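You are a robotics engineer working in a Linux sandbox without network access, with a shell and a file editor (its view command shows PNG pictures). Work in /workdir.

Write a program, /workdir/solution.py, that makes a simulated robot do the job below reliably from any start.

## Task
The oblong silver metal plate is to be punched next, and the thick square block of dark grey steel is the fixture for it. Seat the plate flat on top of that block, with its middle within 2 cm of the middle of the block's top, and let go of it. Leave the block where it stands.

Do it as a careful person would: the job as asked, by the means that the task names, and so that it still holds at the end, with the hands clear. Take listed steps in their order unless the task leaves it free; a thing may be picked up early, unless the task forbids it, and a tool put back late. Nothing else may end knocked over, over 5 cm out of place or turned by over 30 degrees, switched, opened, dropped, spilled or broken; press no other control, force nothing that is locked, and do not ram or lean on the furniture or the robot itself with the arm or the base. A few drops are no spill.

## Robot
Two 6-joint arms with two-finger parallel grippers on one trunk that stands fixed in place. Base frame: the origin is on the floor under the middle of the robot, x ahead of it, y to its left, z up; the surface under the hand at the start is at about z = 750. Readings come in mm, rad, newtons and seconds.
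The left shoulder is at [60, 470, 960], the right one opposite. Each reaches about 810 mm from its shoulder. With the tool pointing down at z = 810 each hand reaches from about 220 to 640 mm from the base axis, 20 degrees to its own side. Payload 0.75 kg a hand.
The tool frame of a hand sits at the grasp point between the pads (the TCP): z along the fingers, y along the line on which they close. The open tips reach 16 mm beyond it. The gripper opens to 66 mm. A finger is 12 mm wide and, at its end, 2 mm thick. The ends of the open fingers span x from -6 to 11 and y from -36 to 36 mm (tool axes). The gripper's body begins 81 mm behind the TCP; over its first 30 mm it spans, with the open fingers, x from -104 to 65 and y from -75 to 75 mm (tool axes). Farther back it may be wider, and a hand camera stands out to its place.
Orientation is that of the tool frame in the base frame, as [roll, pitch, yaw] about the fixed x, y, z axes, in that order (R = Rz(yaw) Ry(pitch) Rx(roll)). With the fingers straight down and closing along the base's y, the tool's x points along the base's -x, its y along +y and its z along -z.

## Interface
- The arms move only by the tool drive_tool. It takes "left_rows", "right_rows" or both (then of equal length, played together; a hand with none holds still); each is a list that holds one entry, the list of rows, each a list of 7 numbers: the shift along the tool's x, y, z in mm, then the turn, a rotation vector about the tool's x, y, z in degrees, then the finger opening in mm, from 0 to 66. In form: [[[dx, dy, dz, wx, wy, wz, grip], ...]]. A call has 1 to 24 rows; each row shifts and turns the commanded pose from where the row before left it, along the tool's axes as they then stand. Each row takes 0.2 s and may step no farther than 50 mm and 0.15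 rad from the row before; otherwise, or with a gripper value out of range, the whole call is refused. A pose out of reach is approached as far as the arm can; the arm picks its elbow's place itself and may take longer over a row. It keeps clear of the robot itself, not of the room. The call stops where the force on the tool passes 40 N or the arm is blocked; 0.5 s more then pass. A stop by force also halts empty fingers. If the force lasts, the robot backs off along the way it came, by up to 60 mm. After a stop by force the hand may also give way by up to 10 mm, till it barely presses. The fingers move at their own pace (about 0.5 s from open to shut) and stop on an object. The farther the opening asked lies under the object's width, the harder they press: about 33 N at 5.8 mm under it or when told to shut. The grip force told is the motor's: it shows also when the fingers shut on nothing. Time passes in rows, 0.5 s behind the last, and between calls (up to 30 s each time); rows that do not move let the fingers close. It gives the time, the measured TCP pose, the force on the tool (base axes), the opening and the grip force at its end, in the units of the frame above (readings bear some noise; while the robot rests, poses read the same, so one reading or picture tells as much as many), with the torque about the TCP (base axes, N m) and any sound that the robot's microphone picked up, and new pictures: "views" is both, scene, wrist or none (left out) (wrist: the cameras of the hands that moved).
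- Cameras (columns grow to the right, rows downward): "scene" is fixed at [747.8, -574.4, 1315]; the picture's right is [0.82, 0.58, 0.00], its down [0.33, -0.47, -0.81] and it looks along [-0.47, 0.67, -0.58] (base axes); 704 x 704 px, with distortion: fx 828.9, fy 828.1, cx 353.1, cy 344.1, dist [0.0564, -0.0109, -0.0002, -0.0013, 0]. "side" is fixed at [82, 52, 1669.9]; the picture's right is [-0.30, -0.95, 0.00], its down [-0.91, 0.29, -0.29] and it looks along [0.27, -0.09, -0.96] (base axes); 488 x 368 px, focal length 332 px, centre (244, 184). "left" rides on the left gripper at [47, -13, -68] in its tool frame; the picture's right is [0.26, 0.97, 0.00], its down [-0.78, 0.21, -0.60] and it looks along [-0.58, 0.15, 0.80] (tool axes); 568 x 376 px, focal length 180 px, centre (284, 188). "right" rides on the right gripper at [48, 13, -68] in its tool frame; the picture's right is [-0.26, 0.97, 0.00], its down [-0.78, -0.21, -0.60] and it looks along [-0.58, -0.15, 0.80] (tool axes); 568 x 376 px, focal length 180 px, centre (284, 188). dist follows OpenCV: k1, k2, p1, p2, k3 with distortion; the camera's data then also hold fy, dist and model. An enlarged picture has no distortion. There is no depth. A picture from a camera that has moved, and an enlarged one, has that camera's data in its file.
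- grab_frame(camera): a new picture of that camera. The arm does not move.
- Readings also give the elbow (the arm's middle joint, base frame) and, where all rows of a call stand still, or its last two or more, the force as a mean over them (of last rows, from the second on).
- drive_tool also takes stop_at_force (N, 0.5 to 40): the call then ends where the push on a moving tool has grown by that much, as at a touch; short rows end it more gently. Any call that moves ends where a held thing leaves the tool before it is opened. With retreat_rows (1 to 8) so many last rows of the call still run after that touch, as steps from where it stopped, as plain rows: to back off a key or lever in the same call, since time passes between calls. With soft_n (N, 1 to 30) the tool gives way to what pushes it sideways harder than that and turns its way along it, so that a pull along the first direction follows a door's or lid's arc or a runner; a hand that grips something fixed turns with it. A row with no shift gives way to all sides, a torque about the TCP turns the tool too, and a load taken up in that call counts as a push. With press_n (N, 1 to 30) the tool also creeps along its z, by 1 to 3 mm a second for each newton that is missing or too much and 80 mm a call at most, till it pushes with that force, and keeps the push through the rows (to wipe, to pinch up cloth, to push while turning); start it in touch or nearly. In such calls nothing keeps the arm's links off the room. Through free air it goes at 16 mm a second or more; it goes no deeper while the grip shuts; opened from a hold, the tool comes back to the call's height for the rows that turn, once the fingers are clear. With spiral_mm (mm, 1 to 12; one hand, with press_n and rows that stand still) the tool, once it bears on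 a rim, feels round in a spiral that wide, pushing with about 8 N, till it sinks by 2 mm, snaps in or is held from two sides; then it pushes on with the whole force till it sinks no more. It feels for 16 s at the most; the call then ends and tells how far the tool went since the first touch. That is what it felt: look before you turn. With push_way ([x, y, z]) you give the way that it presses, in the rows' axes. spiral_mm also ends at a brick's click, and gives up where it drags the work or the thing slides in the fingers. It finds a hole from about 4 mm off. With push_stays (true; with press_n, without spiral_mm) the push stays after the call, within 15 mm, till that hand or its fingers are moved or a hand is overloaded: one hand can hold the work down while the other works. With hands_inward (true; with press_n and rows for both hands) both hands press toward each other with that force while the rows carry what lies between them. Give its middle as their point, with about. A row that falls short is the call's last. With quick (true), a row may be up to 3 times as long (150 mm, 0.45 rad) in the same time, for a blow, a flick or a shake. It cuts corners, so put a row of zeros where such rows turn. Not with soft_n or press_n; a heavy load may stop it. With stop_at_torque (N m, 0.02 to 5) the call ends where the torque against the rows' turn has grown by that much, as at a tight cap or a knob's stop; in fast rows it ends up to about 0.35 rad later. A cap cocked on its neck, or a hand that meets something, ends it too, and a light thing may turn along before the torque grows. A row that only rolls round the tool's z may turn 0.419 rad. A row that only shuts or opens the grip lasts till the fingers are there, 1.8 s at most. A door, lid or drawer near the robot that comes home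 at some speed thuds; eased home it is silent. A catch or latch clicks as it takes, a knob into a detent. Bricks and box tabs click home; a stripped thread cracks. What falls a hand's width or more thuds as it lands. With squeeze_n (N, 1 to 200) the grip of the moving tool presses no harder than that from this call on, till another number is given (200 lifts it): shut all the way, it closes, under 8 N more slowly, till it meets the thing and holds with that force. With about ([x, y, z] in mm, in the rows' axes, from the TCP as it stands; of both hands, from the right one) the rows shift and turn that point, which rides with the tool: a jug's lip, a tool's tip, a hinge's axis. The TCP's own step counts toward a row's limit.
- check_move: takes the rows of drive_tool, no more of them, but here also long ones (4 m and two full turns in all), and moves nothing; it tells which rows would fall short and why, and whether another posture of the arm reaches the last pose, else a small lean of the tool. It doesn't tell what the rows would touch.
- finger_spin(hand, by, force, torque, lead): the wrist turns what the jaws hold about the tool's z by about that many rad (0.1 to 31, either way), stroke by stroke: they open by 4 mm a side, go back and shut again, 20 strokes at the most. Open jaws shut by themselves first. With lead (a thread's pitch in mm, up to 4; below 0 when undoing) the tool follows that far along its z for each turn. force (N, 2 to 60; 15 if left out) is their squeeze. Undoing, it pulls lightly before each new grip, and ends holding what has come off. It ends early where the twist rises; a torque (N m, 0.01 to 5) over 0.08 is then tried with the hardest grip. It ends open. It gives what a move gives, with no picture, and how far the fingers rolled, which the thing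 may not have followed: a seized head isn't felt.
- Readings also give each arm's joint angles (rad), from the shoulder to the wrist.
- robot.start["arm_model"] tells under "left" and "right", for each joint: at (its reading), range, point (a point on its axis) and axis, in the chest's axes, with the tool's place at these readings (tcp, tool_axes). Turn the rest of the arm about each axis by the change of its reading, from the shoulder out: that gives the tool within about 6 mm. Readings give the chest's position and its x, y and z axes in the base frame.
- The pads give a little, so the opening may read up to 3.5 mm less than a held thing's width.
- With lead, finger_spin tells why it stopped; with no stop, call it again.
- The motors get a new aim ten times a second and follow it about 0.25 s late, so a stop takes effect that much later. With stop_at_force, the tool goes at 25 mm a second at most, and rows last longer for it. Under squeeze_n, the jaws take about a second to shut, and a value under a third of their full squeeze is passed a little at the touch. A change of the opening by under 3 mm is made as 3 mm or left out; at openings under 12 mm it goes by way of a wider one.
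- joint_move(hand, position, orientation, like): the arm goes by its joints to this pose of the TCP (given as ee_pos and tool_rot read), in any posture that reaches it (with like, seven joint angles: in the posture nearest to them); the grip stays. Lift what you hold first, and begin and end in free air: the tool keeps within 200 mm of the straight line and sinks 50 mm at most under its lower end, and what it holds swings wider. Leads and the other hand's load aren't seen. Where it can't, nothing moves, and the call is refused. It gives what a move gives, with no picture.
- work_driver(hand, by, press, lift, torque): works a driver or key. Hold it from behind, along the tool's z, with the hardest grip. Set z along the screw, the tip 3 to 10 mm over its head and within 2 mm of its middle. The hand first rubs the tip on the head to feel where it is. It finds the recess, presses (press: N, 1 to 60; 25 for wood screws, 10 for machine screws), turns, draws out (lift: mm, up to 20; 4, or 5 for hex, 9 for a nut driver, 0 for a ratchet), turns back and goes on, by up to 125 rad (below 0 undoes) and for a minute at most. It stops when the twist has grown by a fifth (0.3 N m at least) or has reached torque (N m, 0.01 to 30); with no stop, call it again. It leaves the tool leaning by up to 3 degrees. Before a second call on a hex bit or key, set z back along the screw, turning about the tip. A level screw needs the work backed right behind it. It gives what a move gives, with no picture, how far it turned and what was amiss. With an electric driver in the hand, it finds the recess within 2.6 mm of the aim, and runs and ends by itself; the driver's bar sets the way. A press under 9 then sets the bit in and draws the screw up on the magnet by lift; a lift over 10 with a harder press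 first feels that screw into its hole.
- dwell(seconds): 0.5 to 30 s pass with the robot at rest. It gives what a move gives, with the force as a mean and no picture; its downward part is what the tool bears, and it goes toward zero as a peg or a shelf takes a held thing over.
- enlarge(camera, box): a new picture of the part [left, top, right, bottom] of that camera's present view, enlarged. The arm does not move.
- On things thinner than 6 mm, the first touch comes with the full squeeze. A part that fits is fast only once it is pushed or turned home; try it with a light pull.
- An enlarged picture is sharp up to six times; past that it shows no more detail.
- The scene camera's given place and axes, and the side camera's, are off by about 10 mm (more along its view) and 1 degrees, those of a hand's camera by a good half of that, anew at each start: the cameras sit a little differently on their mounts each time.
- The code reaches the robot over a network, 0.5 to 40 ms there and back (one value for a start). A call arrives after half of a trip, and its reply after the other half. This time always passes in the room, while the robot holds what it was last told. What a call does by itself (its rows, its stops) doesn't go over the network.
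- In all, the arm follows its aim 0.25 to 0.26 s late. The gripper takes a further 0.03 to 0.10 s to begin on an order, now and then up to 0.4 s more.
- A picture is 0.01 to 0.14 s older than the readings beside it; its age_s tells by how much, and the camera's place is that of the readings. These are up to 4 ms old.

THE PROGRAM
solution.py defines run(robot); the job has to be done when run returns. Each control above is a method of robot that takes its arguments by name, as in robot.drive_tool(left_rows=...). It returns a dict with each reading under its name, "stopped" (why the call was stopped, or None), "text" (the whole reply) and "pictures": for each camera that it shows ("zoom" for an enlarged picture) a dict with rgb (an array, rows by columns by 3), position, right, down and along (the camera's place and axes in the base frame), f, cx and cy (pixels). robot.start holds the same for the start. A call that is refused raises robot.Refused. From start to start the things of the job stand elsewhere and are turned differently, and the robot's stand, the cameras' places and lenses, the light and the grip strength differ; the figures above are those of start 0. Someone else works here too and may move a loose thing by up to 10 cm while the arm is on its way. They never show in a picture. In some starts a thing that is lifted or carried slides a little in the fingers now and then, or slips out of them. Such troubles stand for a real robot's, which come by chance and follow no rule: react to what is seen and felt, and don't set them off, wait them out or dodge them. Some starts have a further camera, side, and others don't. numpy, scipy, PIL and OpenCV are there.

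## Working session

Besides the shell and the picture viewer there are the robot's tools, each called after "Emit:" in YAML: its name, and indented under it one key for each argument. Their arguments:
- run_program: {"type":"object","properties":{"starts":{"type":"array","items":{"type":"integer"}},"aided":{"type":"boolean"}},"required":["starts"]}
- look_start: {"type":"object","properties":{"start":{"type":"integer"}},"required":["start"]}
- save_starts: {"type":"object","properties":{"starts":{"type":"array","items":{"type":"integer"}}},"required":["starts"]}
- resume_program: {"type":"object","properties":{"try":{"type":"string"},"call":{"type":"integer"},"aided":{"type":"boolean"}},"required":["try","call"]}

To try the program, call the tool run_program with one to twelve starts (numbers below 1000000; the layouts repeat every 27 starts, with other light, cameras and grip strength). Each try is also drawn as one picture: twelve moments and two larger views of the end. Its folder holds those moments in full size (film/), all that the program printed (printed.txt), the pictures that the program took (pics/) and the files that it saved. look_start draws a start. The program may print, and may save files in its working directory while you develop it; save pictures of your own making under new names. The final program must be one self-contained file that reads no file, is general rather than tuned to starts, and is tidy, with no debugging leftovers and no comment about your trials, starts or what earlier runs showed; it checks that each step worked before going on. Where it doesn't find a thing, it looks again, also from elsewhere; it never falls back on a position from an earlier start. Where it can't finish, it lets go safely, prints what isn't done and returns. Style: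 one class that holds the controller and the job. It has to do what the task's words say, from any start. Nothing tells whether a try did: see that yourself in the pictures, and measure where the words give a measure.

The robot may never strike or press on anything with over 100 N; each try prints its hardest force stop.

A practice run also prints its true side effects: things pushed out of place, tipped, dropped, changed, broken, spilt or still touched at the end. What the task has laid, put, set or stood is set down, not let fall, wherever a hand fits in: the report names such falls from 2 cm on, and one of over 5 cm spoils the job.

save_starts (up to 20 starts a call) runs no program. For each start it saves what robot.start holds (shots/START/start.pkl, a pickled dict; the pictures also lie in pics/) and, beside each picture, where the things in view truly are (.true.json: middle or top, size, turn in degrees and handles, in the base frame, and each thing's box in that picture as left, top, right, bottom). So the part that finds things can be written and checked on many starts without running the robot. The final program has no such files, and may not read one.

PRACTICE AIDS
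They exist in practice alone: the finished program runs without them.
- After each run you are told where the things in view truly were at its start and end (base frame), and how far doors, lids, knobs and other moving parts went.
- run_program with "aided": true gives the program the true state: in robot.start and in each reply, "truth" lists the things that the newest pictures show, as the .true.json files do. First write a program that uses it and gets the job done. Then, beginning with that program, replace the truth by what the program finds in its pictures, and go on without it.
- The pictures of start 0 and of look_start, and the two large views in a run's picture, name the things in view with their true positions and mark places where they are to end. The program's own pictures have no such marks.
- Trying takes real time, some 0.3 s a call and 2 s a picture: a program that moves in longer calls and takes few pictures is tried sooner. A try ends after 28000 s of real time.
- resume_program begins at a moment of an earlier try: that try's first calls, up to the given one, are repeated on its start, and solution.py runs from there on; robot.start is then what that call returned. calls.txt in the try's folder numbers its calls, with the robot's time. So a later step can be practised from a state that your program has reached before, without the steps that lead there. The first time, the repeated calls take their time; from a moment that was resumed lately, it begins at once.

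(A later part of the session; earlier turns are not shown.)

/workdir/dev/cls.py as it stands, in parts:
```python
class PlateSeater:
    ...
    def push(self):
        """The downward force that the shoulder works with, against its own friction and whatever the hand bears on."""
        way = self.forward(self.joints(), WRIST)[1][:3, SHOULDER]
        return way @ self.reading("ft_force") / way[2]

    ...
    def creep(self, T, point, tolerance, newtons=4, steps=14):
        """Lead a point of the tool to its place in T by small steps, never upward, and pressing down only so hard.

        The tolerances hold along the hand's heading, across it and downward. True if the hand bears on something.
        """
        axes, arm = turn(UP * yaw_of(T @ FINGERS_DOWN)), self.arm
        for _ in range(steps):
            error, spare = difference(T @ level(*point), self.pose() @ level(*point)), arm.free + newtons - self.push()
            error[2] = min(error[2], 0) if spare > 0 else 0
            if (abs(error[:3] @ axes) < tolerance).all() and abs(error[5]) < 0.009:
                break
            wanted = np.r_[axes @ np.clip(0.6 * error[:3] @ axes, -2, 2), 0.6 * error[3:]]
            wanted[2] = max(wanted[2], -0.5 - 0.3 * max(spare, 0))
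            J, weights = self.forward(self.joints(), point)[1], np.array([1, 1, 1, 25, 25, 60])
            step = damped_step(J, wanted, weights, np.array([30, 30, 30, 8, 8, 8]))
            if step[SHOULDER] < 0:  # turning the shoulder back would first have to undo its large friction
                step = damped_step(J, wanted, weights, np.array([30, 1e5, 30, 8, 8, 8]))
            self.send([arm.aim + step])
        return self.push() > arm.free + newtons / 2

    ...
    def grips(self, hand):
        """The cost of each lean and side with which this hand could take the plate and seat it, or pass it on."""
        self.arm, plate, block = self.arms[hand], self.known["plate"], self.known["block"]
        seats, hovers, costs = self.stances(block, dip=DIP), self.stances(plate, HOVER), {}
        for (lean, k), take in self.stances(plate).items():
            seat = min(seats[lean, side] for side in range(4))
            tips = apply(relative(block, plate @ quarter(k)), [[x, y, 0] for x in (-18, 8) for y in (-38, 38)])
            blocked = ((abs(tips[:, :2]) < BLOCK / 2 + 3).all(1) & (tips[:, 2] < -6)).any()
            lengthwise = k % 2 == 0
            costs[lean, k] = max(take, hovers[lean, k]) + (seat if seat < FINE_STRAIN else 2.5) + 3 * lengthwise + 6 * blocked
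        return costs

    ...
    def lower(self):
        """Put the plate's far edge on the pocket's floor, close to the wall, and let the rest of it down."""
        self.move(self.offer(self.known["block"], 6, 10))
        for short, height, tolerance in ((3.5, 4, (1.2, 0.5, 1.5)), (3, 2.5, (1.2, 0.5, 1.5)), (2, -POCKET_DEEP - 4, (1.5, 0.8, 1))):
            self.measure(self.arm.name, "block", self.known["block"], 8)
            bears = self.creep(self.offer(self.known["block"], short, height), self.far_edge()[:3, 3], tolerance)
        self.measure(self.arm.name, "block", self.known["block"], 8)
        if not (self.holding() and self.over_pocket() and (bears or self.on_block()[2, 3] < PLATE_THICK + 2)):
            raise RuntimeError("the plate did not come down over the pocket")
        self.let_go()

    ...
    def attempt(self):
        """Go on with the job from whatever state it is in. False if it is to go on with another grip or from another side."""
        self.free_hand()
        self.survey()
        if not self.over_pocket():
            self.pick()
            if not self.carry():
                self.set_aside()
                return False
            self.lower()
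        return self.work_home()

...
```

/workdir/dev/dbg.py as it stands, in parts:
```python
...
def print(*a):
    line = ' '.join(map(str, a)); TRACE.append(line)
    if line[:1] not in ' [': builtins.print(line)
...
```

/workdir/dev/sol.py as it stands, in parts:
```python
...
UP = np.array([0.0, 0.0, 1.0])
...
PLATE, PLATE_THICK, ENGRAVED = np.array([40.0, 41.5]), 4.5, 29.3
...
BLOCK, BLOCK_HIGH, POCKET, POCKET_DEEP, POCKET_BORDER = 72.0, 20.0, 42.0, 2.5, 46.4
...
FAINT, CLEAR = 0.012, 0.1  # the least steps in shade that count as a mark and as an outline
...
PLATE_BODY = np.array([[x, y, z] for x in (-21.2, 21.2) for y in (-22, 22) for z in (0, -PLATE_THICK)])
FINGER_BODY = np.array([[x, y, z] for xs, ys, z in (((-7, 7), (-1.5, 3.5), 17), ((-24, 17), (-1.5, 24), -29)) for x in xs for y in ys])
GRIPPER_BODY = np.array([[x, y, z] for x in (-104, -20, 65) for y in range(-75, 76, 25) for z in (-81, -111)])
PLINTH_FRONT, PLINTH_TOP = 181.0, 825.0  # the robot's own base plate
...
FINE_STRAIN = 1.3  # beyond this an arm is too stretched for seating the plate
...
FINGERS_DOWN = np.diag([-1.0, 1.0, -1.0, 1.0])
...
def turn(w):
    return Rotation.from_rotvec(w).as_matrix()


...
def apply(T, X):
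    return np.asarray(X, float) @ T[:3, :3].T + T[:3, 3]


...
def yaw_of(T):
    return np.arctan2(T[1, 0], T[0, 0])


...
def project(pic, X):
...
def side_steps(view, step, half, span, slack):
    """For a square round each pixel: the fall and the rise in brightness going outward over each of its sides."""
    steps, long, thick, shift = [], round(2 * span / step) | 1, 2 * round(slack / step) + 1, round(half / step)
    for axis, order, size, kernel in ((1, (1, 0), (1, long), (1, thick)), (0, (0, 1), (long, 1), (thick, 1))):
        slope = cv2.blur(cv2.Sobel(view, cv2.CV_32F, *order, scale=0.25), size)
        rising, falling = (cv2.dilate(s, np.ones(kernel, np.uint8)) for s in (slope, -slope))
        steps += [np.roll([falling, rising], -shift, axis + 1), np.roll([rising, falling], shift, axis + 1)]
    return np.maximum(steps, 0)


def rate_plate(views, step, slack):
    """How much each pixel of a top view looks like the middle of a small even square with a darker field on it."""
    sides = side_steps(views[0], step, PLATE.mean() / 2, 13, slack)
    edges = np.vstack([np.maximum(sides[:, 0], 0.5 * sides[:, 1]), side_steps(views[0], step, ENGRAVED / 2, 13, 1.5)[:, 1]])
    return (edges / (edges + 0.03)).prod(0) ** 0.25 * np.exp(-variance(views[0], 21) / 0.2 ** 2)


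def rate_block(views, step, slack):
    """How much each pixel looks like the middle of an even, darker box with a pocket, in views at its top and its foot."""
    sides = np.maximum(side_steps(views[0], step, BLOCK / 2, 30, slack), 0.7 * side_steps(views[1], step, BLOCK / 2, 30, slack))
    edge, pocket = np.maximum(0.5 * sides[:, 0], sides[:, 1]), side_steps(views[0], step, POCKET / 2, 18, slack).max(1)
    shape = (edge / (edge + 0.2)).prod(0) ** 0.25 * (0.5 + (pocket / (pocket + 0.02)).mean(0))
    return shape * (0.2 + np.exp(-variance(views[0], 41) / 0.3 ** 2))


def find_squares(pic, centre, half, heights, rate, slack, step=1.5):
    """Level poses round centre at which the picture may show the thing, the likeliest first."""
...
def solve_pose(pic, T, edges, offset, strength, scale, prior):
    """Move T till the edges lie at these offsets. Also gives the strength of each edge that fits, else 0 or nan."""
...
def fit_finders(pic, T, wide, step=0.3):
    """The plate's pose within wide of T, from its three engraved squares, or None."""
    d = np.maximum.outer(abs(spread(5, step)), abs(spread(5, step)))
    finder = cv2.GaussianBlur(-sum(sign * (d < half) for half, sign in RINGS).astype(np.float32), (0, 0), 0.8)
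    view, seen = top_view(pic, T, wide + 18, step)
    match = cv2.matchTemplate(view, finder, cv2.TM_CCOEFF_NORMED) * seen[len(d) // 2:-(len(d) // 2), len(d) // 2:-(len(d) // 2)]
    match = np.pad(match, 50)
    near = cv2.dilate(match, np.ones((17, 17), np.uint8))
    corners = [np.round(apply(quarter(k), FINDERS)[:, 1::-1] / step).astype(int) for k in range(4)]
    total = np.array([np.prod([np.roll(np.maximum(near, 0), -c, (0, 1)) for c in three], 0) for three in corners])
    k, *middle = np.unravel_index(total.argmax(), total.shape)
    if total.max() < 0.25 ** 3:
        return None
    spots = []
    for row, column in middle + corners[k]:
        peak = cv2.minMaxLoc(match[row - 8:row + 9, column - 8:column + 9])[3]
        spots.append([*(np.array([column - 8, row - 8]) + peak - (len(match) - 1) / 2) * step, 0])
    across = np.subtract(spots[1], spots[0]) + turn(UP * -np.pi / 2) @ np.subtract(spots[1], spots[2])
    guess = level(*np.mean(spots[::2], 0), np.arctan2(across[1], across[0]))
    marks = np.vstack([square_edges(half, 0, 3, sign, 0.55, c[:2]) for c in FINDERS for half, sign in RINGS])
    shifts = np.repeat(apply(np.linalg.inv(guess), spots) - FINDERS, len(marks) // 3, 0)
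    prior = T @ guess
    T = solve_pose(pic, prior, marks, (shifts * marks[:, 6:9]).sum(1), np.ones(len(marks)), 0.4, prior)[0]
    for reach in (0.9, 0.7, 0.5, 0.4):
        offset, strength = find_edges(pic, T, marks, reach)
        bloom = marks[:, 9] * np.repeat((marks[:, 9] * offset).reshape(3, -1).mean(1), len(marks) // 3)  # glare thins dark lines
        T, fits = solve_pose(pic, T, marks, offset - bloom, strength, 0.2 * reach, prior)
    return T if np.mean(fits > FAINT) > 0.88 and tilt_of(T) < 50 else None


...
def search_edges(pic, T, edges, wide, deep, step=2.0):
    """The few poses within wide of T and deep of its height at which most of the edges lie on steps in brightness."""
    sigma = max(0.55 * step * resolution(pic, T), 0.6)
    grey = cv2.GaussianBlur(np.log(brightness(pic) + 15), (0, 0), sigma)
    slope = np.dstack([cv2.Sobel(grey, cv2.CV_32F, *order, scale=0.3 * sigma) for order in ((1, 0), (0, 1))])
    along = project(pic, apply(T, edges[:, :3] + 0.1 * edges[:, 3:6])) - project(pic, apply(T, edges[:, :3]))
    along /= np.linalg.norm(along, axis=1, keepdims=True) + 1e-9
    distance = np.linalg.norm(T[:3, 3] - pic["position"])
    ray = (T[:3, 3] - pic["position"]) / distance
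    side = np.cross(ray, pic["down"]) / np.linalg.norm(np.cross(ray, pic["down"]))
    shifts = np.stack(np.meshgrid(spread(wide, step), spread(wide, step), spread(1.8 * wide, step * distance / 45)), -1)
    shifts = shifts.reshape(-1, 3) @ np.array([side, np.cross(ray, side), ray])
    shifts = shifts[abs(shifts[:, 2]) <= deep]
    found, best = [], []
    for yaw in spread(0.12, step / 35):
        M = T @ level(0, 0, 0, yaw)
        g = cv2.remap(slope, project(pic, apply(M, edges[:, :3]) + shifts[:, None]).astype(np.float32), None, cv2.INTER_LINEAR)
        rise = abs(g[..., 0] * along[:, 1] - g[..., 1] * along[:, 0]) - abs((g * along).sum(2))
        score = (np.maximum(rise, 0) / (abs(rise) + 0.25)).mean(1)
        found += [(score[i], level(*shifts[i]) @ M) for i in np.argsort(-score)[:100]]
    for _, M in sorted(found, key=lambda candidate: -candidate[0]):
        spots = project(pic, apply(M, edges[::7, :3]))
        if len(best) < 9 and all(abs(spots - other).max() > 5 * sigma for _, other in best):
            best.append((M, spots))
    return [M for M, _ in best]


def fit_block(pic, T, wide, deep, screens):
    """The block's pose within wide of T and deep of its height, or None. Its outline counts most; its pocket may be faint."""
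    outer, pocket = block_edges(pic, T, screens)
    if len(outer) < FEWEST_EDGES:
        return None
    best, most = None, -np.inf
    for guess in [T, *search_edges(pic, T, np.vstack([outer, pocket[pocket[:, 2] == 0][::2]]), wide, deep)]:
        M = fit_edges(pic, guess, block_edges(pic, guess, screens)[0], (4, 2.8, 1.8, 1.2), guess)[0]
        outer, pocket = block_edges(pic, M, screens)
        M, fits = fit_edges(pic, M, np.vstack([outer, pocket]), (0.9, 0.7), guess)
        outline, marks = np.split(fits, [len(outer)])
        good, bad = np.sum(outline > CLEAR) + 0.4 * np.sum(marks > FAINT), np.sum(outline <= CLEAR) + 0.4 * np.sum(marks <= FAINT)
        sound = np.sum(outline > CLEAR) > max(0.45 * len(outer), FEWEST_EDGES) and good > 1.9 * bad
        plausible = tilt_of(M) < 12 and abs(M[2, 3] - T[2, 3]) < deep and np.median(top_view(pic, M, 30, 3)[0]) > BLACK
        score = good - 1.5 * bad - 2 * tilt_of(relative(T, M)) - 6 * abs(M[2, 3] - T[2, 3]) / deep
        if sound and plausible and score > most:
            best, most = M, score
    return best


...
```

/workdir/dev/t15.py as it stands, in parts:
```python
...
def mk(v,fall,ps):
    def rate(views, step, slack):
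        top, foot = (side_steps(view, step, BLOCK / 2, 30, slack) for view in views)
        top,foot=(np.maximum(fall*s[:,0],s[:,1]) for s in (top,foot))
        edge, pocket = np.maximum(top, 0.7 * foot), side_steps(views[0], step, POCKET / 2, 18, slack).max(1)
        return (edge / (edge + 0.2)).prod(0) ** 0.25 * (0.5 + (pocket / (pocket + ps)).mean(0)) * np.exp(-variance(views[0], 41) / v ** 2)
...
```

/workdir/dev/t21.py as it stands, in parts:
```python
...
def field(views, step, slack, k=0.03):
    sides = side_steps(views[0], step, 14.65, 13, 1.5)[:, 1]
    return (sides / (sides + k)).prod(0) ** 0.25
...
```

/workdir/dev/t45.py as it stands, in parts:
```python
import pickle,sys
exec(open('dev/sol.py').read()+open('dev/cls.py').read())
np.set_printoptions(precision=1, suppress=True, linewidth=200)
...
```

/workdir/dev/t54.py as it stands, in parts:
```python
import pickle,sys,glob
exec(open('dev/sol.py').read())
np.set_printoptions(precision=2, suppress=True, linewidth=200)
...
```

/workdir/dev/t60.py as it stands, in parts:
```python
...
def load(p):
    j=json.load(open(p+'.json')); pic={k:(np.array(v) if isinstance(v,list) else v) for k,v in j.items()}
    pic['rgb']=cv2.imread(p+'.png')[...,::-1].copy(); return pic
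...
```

```bash
cd /workdir && cp dev/sol.py dev/sol_v042.py && cp dev/cls.py dev/cls_v042.py && python3 - <<'E'
def sub(path, pairs):
    s=open(path).read()
    for a,b in pairs:
        assert s.count(a)==1, a
        s=s.replace(a,b)
    open(path,'w').write(s)
sub('dev/cls.py',[
("""        axes, arm = turn(UP * yaw_of(T @ FINGERS_DOWN)), self.arm
        for _ in range(steps):
""","""        axes, arm = turn(UP * yaw_of(T @ FINGERS_DOWN)), self.arm
        slack = int(max(arm.free - self.push(), 0))  # steps that only take up the shoulder's friction, a newton each
        for _ in range(steps + slack):
"""),
("""            costs[lean, k] = max(take, hovers[lean, k]) + (seat if seat < FINE_STRAIN else 2.5) + 3 * lengthwise + 6 * blocked
""","""            seating = seat if seat < FINE_STRAIN else 2.5
            costs[lean, k] = max(take, hovers[lean, k]) + seating + 3 * lengthwise + 6 * blocked
"""),
("""        for short, height, tolerance in ((3.5, 4, (1.2, 0.5, 1.5)), (3, 2.5, (1.2, 0.5, 1.5)), (2, -POCKET_DEEP - 4, (1.5, 0.8, 1))):
""","""        stages = (3.5, 4, (1.2, 0.5, 1.5)), (3, 2.5, (1.2, 0.5, 1.5)), (2, -POCKET_DEEP - 4, (1.5, 0.8, 1))
        for short, height, tolerance in stages:
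"""),
('''"""Go on with the job from whatever state it is in. False if it is to go on with another grip or from another side."""''',
 '''"""Go on with the job from whatever state it is in. False if it needs another grip or another side."""'''),
])
sub('dev/sol.py',[
("""FINGER_BODY = np.array([[x, y, z] for xs, ys, z in (((-7, 7), (-1.5, 3.5), 17), ((-24, 17), (-1.5, 24), -29)) for x in xs for y in ys])
""","""FINGER_BODY = np.array([[x, y, 17] for x in (-7, 7) for y in (-1.5, 3.5)]
                       + [[x, y, -29] for x in (-24, 17) for y in (-1.5, 24)])
"""),
("""        steps += [np.roll([falling""","""        steps += [np.roll([falling"""),
("""    edges = np.vstack([np.maximum(sides[:, 0], 0.5 * sides[:, 1]), side_steps(views[0], step, ENGRAVED / 2, 13, 1.5)[:, 1]])
""","""    field = side_steps(views[0], step, ENGRAVED / 2, 13, 1.5)
    edges = np.vstack([np.maximum(sides[:, 0], 0.5 * sides[:, 1]), field[:, 1]])
"""),
("""    sides = np.maximum(side_steps(views[0], step, BLOCK / 2, 30, slack), 0.7 * side_steps(views[1], step, BLOCK / 2, 30, slack))
""","""    top, foot = (side_steps(view, step, BLOCK / 2, 30, slack) for view in views)
    sides = np.maximum(top, 0.7 * foot)
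"""),
("""    match = cv2.matchTemplate(view, finder, cv2.TM_CCOEFF_NORMED) * seen[len(d) // 2:-(len(d) // 2), len(d) // 2:-(len(d) // 2)]
    match = np.pad(match, 50)
""","""    margin = len(d) // 2
    match = np.pad(cv2.matchTemplate(view, finder, cv2.TM_CCOEFF_NORMED) * seen[margin:-margin, margin:-margin], 50)
"""),
("""        bloom = marks[:, 9] * np.repeat((marks[:, 9] * offset).reshape(3, -1).mean(1), len(marks) // 3)  # glare thins dark lines
        T, fits = solve_pose(pic, T, marks, offset - bloom, strength, 0.2 * reach, prior)
""","""        bloom = (marks[:, 9] * offset).reshape(3, -1).mean(1)  # glare thins dark lines
        offset -= marks[:, 9] * np.repeat(bloom, len(marks) // 3)
        T, fits = solve_pose(pic, T, marks, offset, strength, 0.2 * reach, prior)
"""),
("""        g = cv2.remap(slope, project(pic, apply(M, edges[:, :3]) + shifts[:, None]).astype(np.float32), None, cv2.INTER_LINEAR)
""","""        uv = project(pic, apply(M, edges[:, :3]) + shifts[:, None])
        g = cv2.remap(slope, uv.astype(np.float32), None, cv2.INTER_LINEAR)
"""),
('''"""The block's pose within wide of T and deep of its height, or None. Its outline counts most; its pocket may be faint."""''',
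 '''"""The block's pose within wide of T and deep of its height, or None. The outline counts more than the pocket."""'''),
("""        good, bad = np.sum(outline > CLEAR) + 0.4 * np.sum(marks > FAINT), np.sum(outline <= CLEAR) + 0.4 * np.sum(marks <= FAINT)
""","""        good = np.sum(outline > CLEAR) + 0.4 * np.sum(marks > FAINT)
        bad = np.sum(outline <= CLEAR) + 0.4 * np.sum(marks <= FAINT)
"""),
])
E
cat dev/sol.py dev/cls.py > solution.py; awk 'length>124{print FILENAME":"FNR": "length}' dev/sol.py dev/cls.py; python3 dev/t60.py | tail -4
python3 - <<'E'
import sys, importlib.util, numpy as np
sys.path.insert(0,'/workdir'); sys.path.insert(0,'/workdir/dev')
import solution as N, final_v1 as O
from t60 import load
from itertools import islice
print(np.array_equal(N.FINGER_BODY,O.FINGER_BODY))
pic=load('/workdir/runs/042_start108/pics/012_right')
for M in (N,O):
    print([T[:2,3].round(2).tolist() for T in islice(M.find_squares(dict(pic),(583,-148),180,[755],M.rate_plate,4.5),2)])
pic=load('/workdir/runs/042_start108/pics/008_right')
for M in (N,O):
    print([T[:2,3].round(2).tolist() for T in islice(M.find_squares(dict(pic),(259,98),180,[770,750],M.rate_block,4.5),2)])
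E
```

```text
051 P (array([245. , 103. , 786.2]), array([-147.2,    1.7,    5.7])) B (array([244. , 104.8, 775.2]), array([-57.1,  -0.3,   0.9]), np.float32(4.2778263))
    rel [ 2.1  0.1 11. ] [-90.1   0.8   5.4]
068 P (array([244.4, 105.3, 783.1]), array([-147.4,    1.2,    5. ])) B (array([244. , 105. , 775.3]), array([-57.3,  -0.5,   0.7]), np.float32(4.3226433))
    rel [0.  0.6 7.8] [-90.1   0.5   4.5]
True
[[587.55, -131.04], [603.28, -173.33]]
[[587.55, -131.04], [603.28, -173.33]]
[[268.95, 117.79], [256.72, 106.84]]
[[268.95, 117.79], [256.72, 106.84]]
```

Emit:
run_program:
  starts: [112,113,114,115,116,117,118,119,120,121,122,123]

```text
start 112: the program ran to its end; ended at 115 s after 118 calls; force stops 0; side effects: none; picture: runs/044_start112/film.png
truly, at the start (base frame, mm): oblong blank backup plate middle [583.0, -98.0, 753.0], turned 143.0 degrees; punching block seat top [268.0, 124.0, 767.0], turned 4.0 degrees; steel punching block middle [268.0, 124.0, 760.0], turned -86.0 degrees; black touchscreen wallet middle [516.0, -187.0, 756.0], turned -169.0 degrees; red display wedge middle [444.0, -35.0, 759.0], turned 180.0 degrees; orange opening pick middle [527.0, -154.0, 751.0], turned 176.0 degrees; round power plug middle [509.0, -285.0, 755.0], turned 90.0 degrees; clear usb dongle middle [558.0, -127.0, 755.0], turned 68.0 degrees; handwritten note card middle [595.0, -179.0, 751.0], turned -176.0 degrees; laminated guide board middle [507.0, 280.0, 752.0], turned 180.0 degrees; wallet on key middle [669.0, -179.0, 766.0], slid to -0.0 (shut 0.0, open 1.0); wallet ok key middle [670.0, -189.0, 766.0], slid to -0.0 (shut 0.0, open 1.0); wallet down key middle [670.0, -200.0, 766.0], slid to -0.0 (shut 0.0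, open 1.0); round power lead middle [622.0, -331.0, 753.0]; wallet f key middle [680.0, -178.0, 766.0], slid to -0.0 (shut 0.0, open 1.0); wallet delete key middle [680.0, -189.0, 766.0], slid to -0.0 (shut 0.0, open 1.0)
truly, at the end (base frame, mm): oblong blank backup plate middle [267.0, 124.0, 770.0], turned -176.0 degrees; punching block seat top [268.0, 124.0, 767.0], turned 4.0 degrees; white charging plug middle [511.0, -485.0, 754.0], turned 90.0 degrees; chip card reader middle [500.0, -566.0, 771.0], turned 180.0 degrees; automatic centre punch middle [533.0, 545.0, 758.0], turned 180.0 degrees; rubber stamp middle [460.0, -680.0, 790.0], turned -90.0 degrees; round power plug middle [509.0, -285.0, 755.0], turned 90.0 degrees; laminated guide board middle [507.0, 280.0, 752.0], turned 180.0 degrees; white charging lead middle [622.0, -440.0, 753.0]; spare washer middle [609.0, 584.0, 754.0], turned -95.0 degrees; grey plate tray middle [640.0, 485.0, 757.0], turned 180.0 degrees; teal chip card middle [620.0, -580.0, 753.0], turned 180.0 degrees; blue card tray middle [620.0, -580.0, 756.0], turned 180.0 degrees; spare washer middle [609.0, 616.0, 754.0], turned -146.0 degrees; microfibre cloth middle [316.0, 719.0, 753.0], its own corners [[145.0, 883.0, 753.0], [154.0, 559.0, 754.0], [477.0, 562.0, 754.0], [468.0, 885.0, 755.0]], 100% lying open; round power lead middle [622.0, -331.0, 753.0]
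truly, parts that move: wallet on key slides from 0 (shut) to 1 (open) mm: -0 at the start, -0 to -0 on the way, -0 at the end; wallet ok key slides from 0 (shut) to 1 (open) mm: -0 at the start, -0 to -0 on the way, -0 at the end; wallet down key slides from 0 (shut) to 1 (open) mm: -0 at the start, -0 to -0 on the way, -0 at the end; wallet f key slides from 0 (shut) to 1 (open) mm: -0 at the start, -0 to -0 on the way, -0 at the end; wallet delete key slides from 0 (shut) to 1 (open) mm: -0 at the start, -0 to -0 on the way, -0 at the end; wallet up key slides from 0 (shut) to 1 (open) mm: -0 at the start, -0 to -0 on the way, -0 at the end; wallet e key slides from 0 (shut) to 1 (open) mm: -0 at the start, -0 to -0 on the way, -0 at the end; wallet zero key slides from 0 (shut) to 1 (open) mm: -0 at the start, -0 to -0 on the way, -0 at the end
The plate is seated in the block.

start 113: the program ran to its end; ended at 98 s after 100 calls; force stops 0; side effects: none; picture: runs/044_start113/film.png
truly, at the start (base frame, mm): oblong blank backup plate middle [633.0, -148.0, 753.0], turned 143.0 degrees; punching block seat top [309.0, 83.0, 767.0], turned 70.0 degrees; steel punching block middle [309.0, 83.0, 760.0], turned -20.0 degrees; red display wedge middle [494.0, -85.0, 759.0], turned 180.0 degrees; touchscreen wallet side button middle [531.0, -207.0, 757.0], slid to -0.0 (shut 0.0, open 0.0); laminated guide board middle [557.0, 230.0, 752.0], turned 180.0 degrees; black touchscreen wallet middle [566.0, -237.0, 756.0], turned -169.0 degrees; orange opening pick middle [577.0, -204.0, 751.0], turned 176.0 degrees; clear usb dongle middle [608.0, -177.0, 755.0], turned 68.0 degrees; round power plug middle [559.0, -335.0, 755.0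], turned 90.0 degrees; handwritten note card middle [645.0, -229.0, 751.0], turned -176.0 degrees; grey node computer middle [687.0, 242.0, 772.0], turned 178.0 degrees; cased miner middle [690.0, -12.0, 772.0], turned -165.0 degrees; wallet on key middle [719.0, -229.0, 766.0], slid to -0.0 (shut 0.0, open 1.0); wallet ok key middle [720.0, -239.0, 766.0], slid to -0.0 (shut 0.0, open 1.0); cased miner fan middle [711.0, -6.0, 784.0], turned to 0.0 degrees (shut 0.0, open 360.0)
truly, at the end (base frame, mm): oblong blank backup plate middle [310.0, 84.0, 770.0], turned 159.0 degrees; punching block seat top [310.0, 84.0, 767.0], turned 69.0 degrees; white charging plug middle [561.0, -535.0, 754.0], turned 90.0 degrees; chip card reader middle [550.0, -616.0, 771.0], turned 180.0 degrees; round power plug middle [559.0, -335.0, 755.0], turned 90.0 degrees; microfibre cloth middle [366.0, 669.0, 753.0], its own corners [[195.0, 833.0, 753.0], [204.0, 509.0, 754.0], [527.0, 512.0, 754.0], [518.0, 835.0, 755.0]], 100% lying open; rubber stamp middle [510.0, -730.0, 790.0], turned -90.0 degrees; white charging lead middle [672.0, -490.0, 753.0]; black touchscreen wallet middle [566.0, -237.0, 756.0], turned -169.0 degrees; round power lead middle [672.0, -381.0, 753.0]; touchscreen wallet side button middle [531.0, -207.0, 757.0], slid to -0.0 (shut 0.0, open 0.0); laminated guide board middle [557.0, 230.0, 752.0], turned 180.0 degrees; grey plate tray middle [690.0, 435.0, 757.0], turned 180.0 degrees; teal chip card middle [670.0, -630.0, 753.0], turned 180.0 degrees; blue card tray middle [670.0, -630.0, 756.0], turned 180.0 degrees; spare washer middle [690.0, 534.0, 754.0], turned -112.0 degrees
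truly, parts that move: touchscreen wallet side button slides from 0 (shut) to 0 (open) mm: -0 at the start, -0 to -0 on the way, -0 at the end; wallet on key slides from 0 (shut) to 1 (open) mm: -0 at the start, -0 to -0 on the way, -0 at the end; wallet ok key slides from 0 (shut) to 1 (open) mm: -0 at the start, -0 to -0 on the way, -0 at the end; cased miner fan turns from 0 (shut) to 360 (open) degrees: 0 at the start, 0 to 0 on the way, 0 at the end; signer select button slides from 0 (shut) to 0 (open) mm: -0 at the start, -0 to -0 on the way, -0 at the end; wallet down key slides from 0 (shut) to 1 (open) mm: -0 at the start, -0 to -0 on the way, -0 at the end; wallet f key slides from 0 (shut) to 1 (open) mm: -0 at the start, -0 to -0 on the way, -0 at the end; wallet delete key slides from 0 (shut) to 1 (open) mm: -0 at the start, -0 to -0 on the way, -0 at the end
The plate is seated in the block.

start 114: the program ran to its end; ended at 101 s after 104 calls; force stops 0; side effects: none; picture: runs/044_start114/film.png
truly, at the start (base frame, mm): oblong blank backup plate middle [583.0, -98.0, 753.0], turned 143.0 degrees; punching block seat top [290.0, 101.0, 767.0], turned 174.0 degrees; touchscreen wallet side button middle [481.0, -157.0, 757.0], slid to -0.0 (shut 0.0, open 0.0); red display wedge middle [444.0, -35.0, 759.0], turned -180.0 degrees; black touchscreen wallet middle [516.0, -187.0, 756.0], turned -169.0 degrees; steel punching block middle [290.0, 101.0, 760.0], turned 84.0 degrees; orange opening pick middle [527.0, -154.0, 751.0], turned 176.0 degrees; clear usb dongle middle [558.0, -127.0, 755.0], turned 69.0 degrees; round power plug middle [510.0, -285.0, 755.0], turned 90.0 degrees; laminated guide board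 middle [507.0, 280.0, 752.0], turned 180.0 degrees; handwritten note card middle [595.0, -179.0, 751.0], turned -176.0 degrees; wallet on key middle [669.0, -178.0, 766.0], slid to -0.0 (shut 0.0, open 1.0); cased miner middle [640.0, 38.0, 772.0], turned -165.0 degrees; wallet ok key middle [670.0, -189.0, 766.0], slid to -0.0 (shut 0.0, open 1.0); cased miner fan middle [661.0, 45.0, 784.0], turned to 0.0 degrees (shut 0.0, open 360.0); wallet down key middle [670.0, -199.0, 766.0], slid to -0.0 (shut 0.0, open 1.0)
truly, at the end (base frame, mm): oblong blank backup plate middle [290.0, 102.0, 770.0], turned 174.0 degrees; punching block seat top [291.0, 102.0, 767.0], turned 174.0 degrees; centre punch tip middle [473.0, 545.0, 758.0], slid to -0.0 (shut 0.0, open 12.0); white charging plug middle [511.0, -485.0, 754.0], turned 90.0 degrees; chip card reader middle [500.0, -566.0, 771.0], turned -180.0 degrees; automatic centre punch middle [533.0, 545.0, 758.0], turned 180.0 degrees; rubber stamp middle [460.0, -680.0, 790.0], turned -90.0 degrees; round power plug middle [510.0, -285.0, 755.0], turned 90.0 degrees; laminated guide board middle [507.0, 280.0, 752.0], turned 180.0 degrees; white charging lead middle [622.0, -439.0, 753.0]; spare washer middle [609.0, 584.0, 754.0], turned -95.0 degrees; grey plate tray middle [640.0, 485.0, 757.0], turned 180.0 degrees; teal chip card middle [620.0, -580.0, 753.0], turned 180.0 degrees; blue card tray middle [620.0, -580.0, 756.0], turned -180.0 degrees; spare washer middle [609.0, 616.0, 754.0], turned -146.0 degrees; microfibre cloth middle [316.0, 719.0, 753.0], its own corners [[145.0, 883.0, 753.0], [154.0, 559.0, 754.0], [477.0, 562.0, 754.0], [468.0, 885.0, 755.0]], 100% lying open
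truly, parts that move: touchscreen wallet side button slides from 0 (shut) to 0 (open) mm: -0 at the start, -0 to -0 on the way, -0 at the end; wallet on key slides from 0 (shut) to 1 (open) mm: -0 at the start, -0 to -0 on the way, -0 at the end; wallet ok key slides from 0 (shut) to 1 (open) mm: -0 at the start, -0 to -0 on the way, -0 at the end; cased miner fan turns from 0 (shut) to 360 (open) degrees: 0 at the start, 0 to 0 on the way, 0 at the end; wallet down key slides from 0 (shut) to 1 (open) mm: -0 at the start, -0 to -0 on the way, -0 at the end; signer select button slides from 0 (shut) to 0 (open) mm: -0 at the start, -0 to -0 on the way, -0 at the end; cased miner reset button slides from 0 (shut) to 1 (open) mm: -0 at the start, -0 to -0 on the way, -0 at the end; cased miner page button slides from 0 (shut) to 1 (open) mm: -0 at the start, -0 to -0 on the way, -0 at the end
The plate is seated in the block.

start 115: the program ran to its end; ended at 149 s after 153 calls; force stops 0; side effects: none; picture: runs/044_start115/film.png
truly, at the start (base frame, mm): oblong blank backup plate middle [583.0, -48.0, 753.0], turned 143.0 degrees; punching block seat top [339.0, 137.0, 767.0], turned 41.0 degrees; red display wedge middle [444.0, 15.0, 759.0], turned -180.0 degrees; black touchscreen wallet middle [516.0, -137.0, 756.0], turned -169.0 degrees; laminated guide board middle [507.0, 330.0, 752.0], turned 180.0 degrees; steel punching block middle [339.0, 137.0, 760.0], turned -49.0 degrees; orange opening pick middle [527.0, -104.0, 751.0], turned 176.0 degrees; round power plug middle [510.0, -235.0, 755.0], turned 90.0 degrees; clear usb dongle middle [558.0, -77.0, 755.0], turned 69.0 degrees; grey node computer middle [637.0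, 343.0, 772.0], turned 178.0 degrees; handwritten note card middle [595.0, -129.0, 751.0], turned -176.0 degrees; cased miner fan middle [661.0, 95.0, 784.0], turned to 0.0 degrees (shut 0.0, open 360.0); cased miner page button middle [623.0, 55.0, 778.0], slid to -0.0 (shut 0.0, open 1.0); cased miner middle [640.0, 88.0, 772.0], turned -165.0 degrees; signer select button middle [659.0, -38.0, 769.0], slid to -0.0 (shut 0.0, open 0.0); black computer lid middle [717.0, 231.0, 774.0], turned -180.0 degrees
truly, at the end (base frame, mm): oblong blank backup plate middle [340.0, 135.0, 770.0], turned -139.0 degrees; punching block seat top [341.0, 135.0, 767.0], turned 41.0 degrees; chip card reader middle [500.0, -516.0, 771.0], turned -180.0 degrees; white charging plug middle [511.0, -435.0, 754.0], turned 90.0 degrees; rubber stamp middle [460.0, -630.0, 790.0], turned -90.0 degrees; automatic centre punch middle [533.0, 595.0, 758.0], turned 180.0 degrees; laminated guide board middle [507.0, 330.0, 752.0], turned 180.0 degrees; spray bottle trigger middle [210.0, -738.0, 975.0], turned to -0.0 degrees (shut 0.0, open 20.0); teal chip card middle [620.0, -530.0, 753.0], turned 180.0 degrees; blue card tray middle [620.0, -530.0, 756.0], turned -180.0 degrees; white charging lead middle [622.0, -389.0, 753.0]; grey plate tray middle [640.0, 535.0, 757.0], turned 180.0 degrees; grey node computer middle [637.0, 343.0, 772.0], turned 178.0 degrees; round power plug middle [510.0, -235.0, 755.0], turned 90.0 degrees; voucher card middle [615.0, -660.0, 751.0], turned -180.0 degrees; ink pad middle [463.0, -765.0, 759.0], turned -90.0 degrees
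truly, parts that move: cased miner fan turns from 0 (shut) to 360 (open) degrees: 0 at the start, 0 to 0 on the way, 0 at the end; cased miner page button slides from 0 (shut) to 1 (open) mm: -0 at the start, -0 to -0 on the way, -0 at the end; signer select button slides from 0 (shut) to 0 (open) mm: -0 at the start, -0 to -0 on the way, -0 at the end; touchscreen wallet side button slides from 0 (shut) to 0 (open) mm: -0 at the start, -0 to -0 on the way, -0 at the end; wallet on key slides from 0 (shut) to 1 (open) mm: -0 at the start, -0 to -0 on the way, -0 at the end; wallet ok key slides from 0 (shut) to 1 (open) mm: -0 at the start, -0 to -0 on the way, -0 at the end; wallet down key slides from 0 (shut) to 1 (open) mm: -0 at the start, -0 to -0 on the way, -0 at the end; wallet f key slides from 0 (shut) to 1 (open) mm: -0 at the start, -0 to -0 on the way, -0 at the end
The plate is seated in the block.

start 116: the program ran to its end; ended at 227 s after 225 calls; force stops 0; side effects: none; picture: runs/044_start116/film.png
truly, at the start (base frame, mm): oblong blank backup plate middle [583.0, -48.0, 753.0], turned 143.0 degrees; punching block seat top [244.0, 152.0, 767.0], turned -117.0 degrees; touchscreen wallet side button middle [481.0, -107.0, 757.0], slid to -0.0 (shut 0.0, open 0.0); black touchscreen wallet middle [516.0, -137.0, 756.0], turned -169.0 degrees; steel punching block middle [244.0, 152.0, 760.0], turned 153.0 degrees; orange opening pick middle [527.0, -104.0, 751.0], turned 176.0 degrees; red display wedge middle [444.0, 15.0, 759.0], turned 180.0 degrees; clear usb dongle middle [558.0, -77.0, 755.0], turned 68.0 degrees; round power plug middle [509.0, -235.0, 755.0], turned 90.0 degrees; laminated guide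 board middle [507.0, 330.0, 752.0], turned 180.0 degrees; handwritten note card middle [595.0, -129.0, 751.0], turned -176.0 degrees; wallet on key middle [669.0, -129.0, 766.0], slid to -0.0 (shut 0.0, open 1.0); wallet ok key middle [670.0, -139.0, 766.0], slid to -0.0 (shut 0.0, open 1.0); wallet down key middle [670.0, -150.0, 766.0], slid to -0.0 (shut 0.0, open 1.0); wallet f key middle [680.0, -128.0, 766.0], slid to -0.0 (shut 0.0, open 1.0); wallet delete key middle [680.0, -139.0, 766.0], slid to -0.0 (shut 0.0, open 1.0)
truly, at the end (base frame, mm): oblong blank backup plate middle [246.0, 150.0, 770.0], turned 64.0 degrees; punching block seat top [246.0, 150.0, 767.0], turned -116.0 degrees; chip card reader middle [500.0, -516.0, 771.0], turned 180.0 degrees; white charging plug middle [511.0, -435.0, 754.0], turned 90.0 degrees; rubber stamp middle [460.0, -630.0, 790.0], turned -90.0 degrees; laminated guide board middle [507.0, 330.0, 752.0], turned 180.0 degrees; automatic centre punch middle [533.0, 595.0, 758.0], turned 180.0 degrees; spray bottle trigger middle [210.0, -738.0, 975.0], turned to -0.0 degrees (shut 0.0, open 20.0); teal chip card middle [620.0, -530.0, 753.0], turned 180.0 degrees; blue card tray middle [620.0, -530.0, 756.0], turned 180.0 degrees; white charging lead middle [622.0, -390.0, 753.0]; grey plate tray middle [640.0, 535.0, 757.0], turned 180.0 degrees; grey node computer middle [637.0, 342.0, 772.0], turned 178.0 degrees; round power plug middle [509.0, -235.0, 755.0], turned 90.0 degrees; spare washer middle [609.0, 634.0, 754.0], turned -95.0 degrees; spare washer middle [609.0, 666.0, 754.0], turned -146.0 degrees
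truly, parts that move: touchscreen wallet side button slides from 0 (shut) to 0 (open) mm: -0 at the start, -0 to -0 on the way, -0 at the end; wallet on key slides from 0 (shut) to 1 (open) mm: -0 at the start, -0 to -0 on the way, -0 at the end; wallet ok key slides from 0 (shut) to 1 (open) mm: -0 at the start, -0 to -0 on the way, -0 at the end; wallet down key slides from 0 (shut) to 1 (open) mm: -0 at the start, -0 to -0 on the way, -0 at the end; wallet f key slides from 0 (shut) to 1 (open) mm: -0 at the start, -0 to -0 on the way, -0 at the end; wallet delete key slides from 0 (shut) to 1 (open) mm: -0 at the start, -0 to -0 on the way, -0 at the end; cased miner reset button slides from 0 (shut) to 1 (open) mm: -0 at the start, -0 to -0 on the way, -0 at the end; cased miner page button slides from 0 (shut) to 1 (open) mm: -0 at the start, -0 to -0 on the way, -0 at the end
Setback: the hand fell short of its place.
Setback: the hand fell short of its place.
The plate is seated in the block.

start 117: the program ran to its end; ended at 135 s after 134 calls; force stops 0; side effects: none; picture: runs/044_start117/film.png
truly, at the start (base frame, mm): oblong blank backup plate middle [583.0, -148.0, 753.0], turned 143.0 degrees; punching block seat top [352.0, 33.0, 767.0], turned 10.0 degrees; black touchscreen wallet middle [516.0, -237.0, 756.0], turned -169.0 degrees; round power plug middle [509.0, -335.0, 755.0], turned 90.0 degrees; steel punching block middle [352.0, 33.0, 760.0], turned -80.0 degrees; orange opening pick middle [527.0, -204.0, 751.0], turned 176.0 degrees; clear usb dongle middle [558.0, -177.0, 755.0], turned 68.0 degrees; handwritten note card middle [595.0, -229.0, 751.0], turned -176.0 degrees; red display wedge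 middle [444.0, -85.0, 759.0], turned 180.0 degrees; round power lead middle [622.0, -381.0, 753.0]; wallet ok key middle [670.0, -239.0, 766.0], slid to -0.0 (shut 0.0, open 1.0); wallet on key middle [669.0, -229.0, 766.0], slid to -0.0 (shut 0.0, open 1.0); clear keypad wallet middle [684.0, -258.0, 759.0], turned -178.0 degrees; signer select button middle [659.0, -139.0, 769.0], slid to -0.0 (shut 0.0, open 0.0); laminated guide board middle [507.0, 230.0, 752.0], turned 180.0 degrees; plain washer middle [678.0, -188.0, 752.0], turned 180.0 degrees
truly, at the end (base frame, mm): oblong blank backup plate middle [352.0, 31.0, 770.0], turned -170.0 degrees; punching block seat top [352.0, 31.0, 767.0], turned 10.0 degrees; white charging plug middle [511.0, -535.0, 754.0], turned 90.0 degrees; automatic centre punch middle [533.0, 495.0, 758.0], turned 180.0 degrees; chip card reader middle [500.0, -616.0, 771.0], turned 180.0 degrees; round power plug middle [509.0, -335.0, 755.0], turned 90.0 degrees; white charging lead middle [622.0, -490.0, 753.0]; microfibre cloth middle [316.0, 669.0, 753.0], its own corners [[145.0, 833.0, 753.0], [154.0, 509.0, 754.0], [477.0, 512.0, 754.0], [468.0, 835.0, 755.0]], 100% lying open; round power lead middle [622.0, -381.0, 753.0]; rubber stamp middle [460.0, -730.0, 790.0], turned -90.0 degrees; grey plate tray middle [640.0, 435.0, 757.0], turned 180.0 degrees; black touchscreen wallet middle [516.0, -237.0, 756.0], turned -169.0 degrees; teal chip card middle [620.0, -630.0, 753.0], turned 180.0 degrees; blue card tray middle [620.0, -630.0, 756.0], turned 180.0 degrees; laminated guide board middle [507.0, 230.0, 752.0], turned 180.0 degrees; orange opening pick middle [527.0, -204.0, 751.0], turned 176.0 degrees
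truly, parts that move: wallet ok key slides from 0 (shut) to 1 (open) mm: -0 at the start, -0 to -0 on the way, -0 at the end; wallet on key slides from 0 (shut) to 1 (open) mm: -0 at the start, -0 to -0 on the way, -0 at the end; signer select button slides from 0 (shut) to 0 (open) mm: -0 at the start, -0 to -0 on the way, -0 at the end; cased miner fan turns from 0 (shut) to 360 (open) degrees: 0 at the start, 0 to 0 on the way, 0 at the end; wallet down key slides from 0 (shut) to 1 (open) mm: -0 at the start, -0 to -0 on the way, -0 at the end; wallet f key slides from 0 (shut) to 1 (open) mm: -0 at the start, -0 to -0 on the way, -0 at the end; wallet delete key slides from 0 (shut) to 1 (open) mm: -0 at the start, -0 to -0 on the way, -0 at the end; wallet up key slides from 0 (shut) to 1 (open) mm: -0 at the start, -0 to -0 on the way, -0 at the end
Setback: the arm was stopped: stopped in row 3 (right hand): the held thing left the tool; the commanded pose is now the measured one.
The plate is seated in the block.

start 118: the program ran to its end; ended at 92 s after 92 calls; force stops 0; side effects: none; picture: runs/044_start118/film.png
truly, at the start (base frame, mm): oblong blank backup plate middle [633.0, -148.0, 753.0], turned 143.0 degrees; punching block seat top [357.0, -11.0, 767.0], turned 163.0 degrees; steel punching block middle [357.0, -11.0, 760.0], turned 73.0 degrees; black touchscreen wallet middle [566.0, -237.0, 756.0], turned -169.0 degrees; red display wedge middle [494.0, -85.0, 759.0], turned -180.0 degrees; orange opening pick middle [577.0, -204.0, 751.0], turned 176.0 degrees; round power plug middle [560.0, -335.0, 755.0], turned 90.0 degrees; clear usb dongle middle [608.0, -177.0, 755.0], turned 69.0 degrees; handwritten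 note card middle [645.0, -229.0, 751.0], turned -176.0 degrees; laminated guide board middle [557.0, 230.0, 752.0], turned 180.0 degrees; signer select button middle [709.0, -138.0, 769.0], slid to -0.0 (shut 0.0, open 0.0); round power lead middle [672.0, -381.0, 753.0]; clear keypad wallet middle [734.0, -258.0, 759.0], turned -178.0 degrees; plain washer middle [728.0, -187.0, 752.0], turned 180.0 degrees; blue signer board middle [732.0, -139.0, 759.0], turned 179.0 degrees; cased miner middle [690.0, -12.0, 772.0], turned -165.0 degrees
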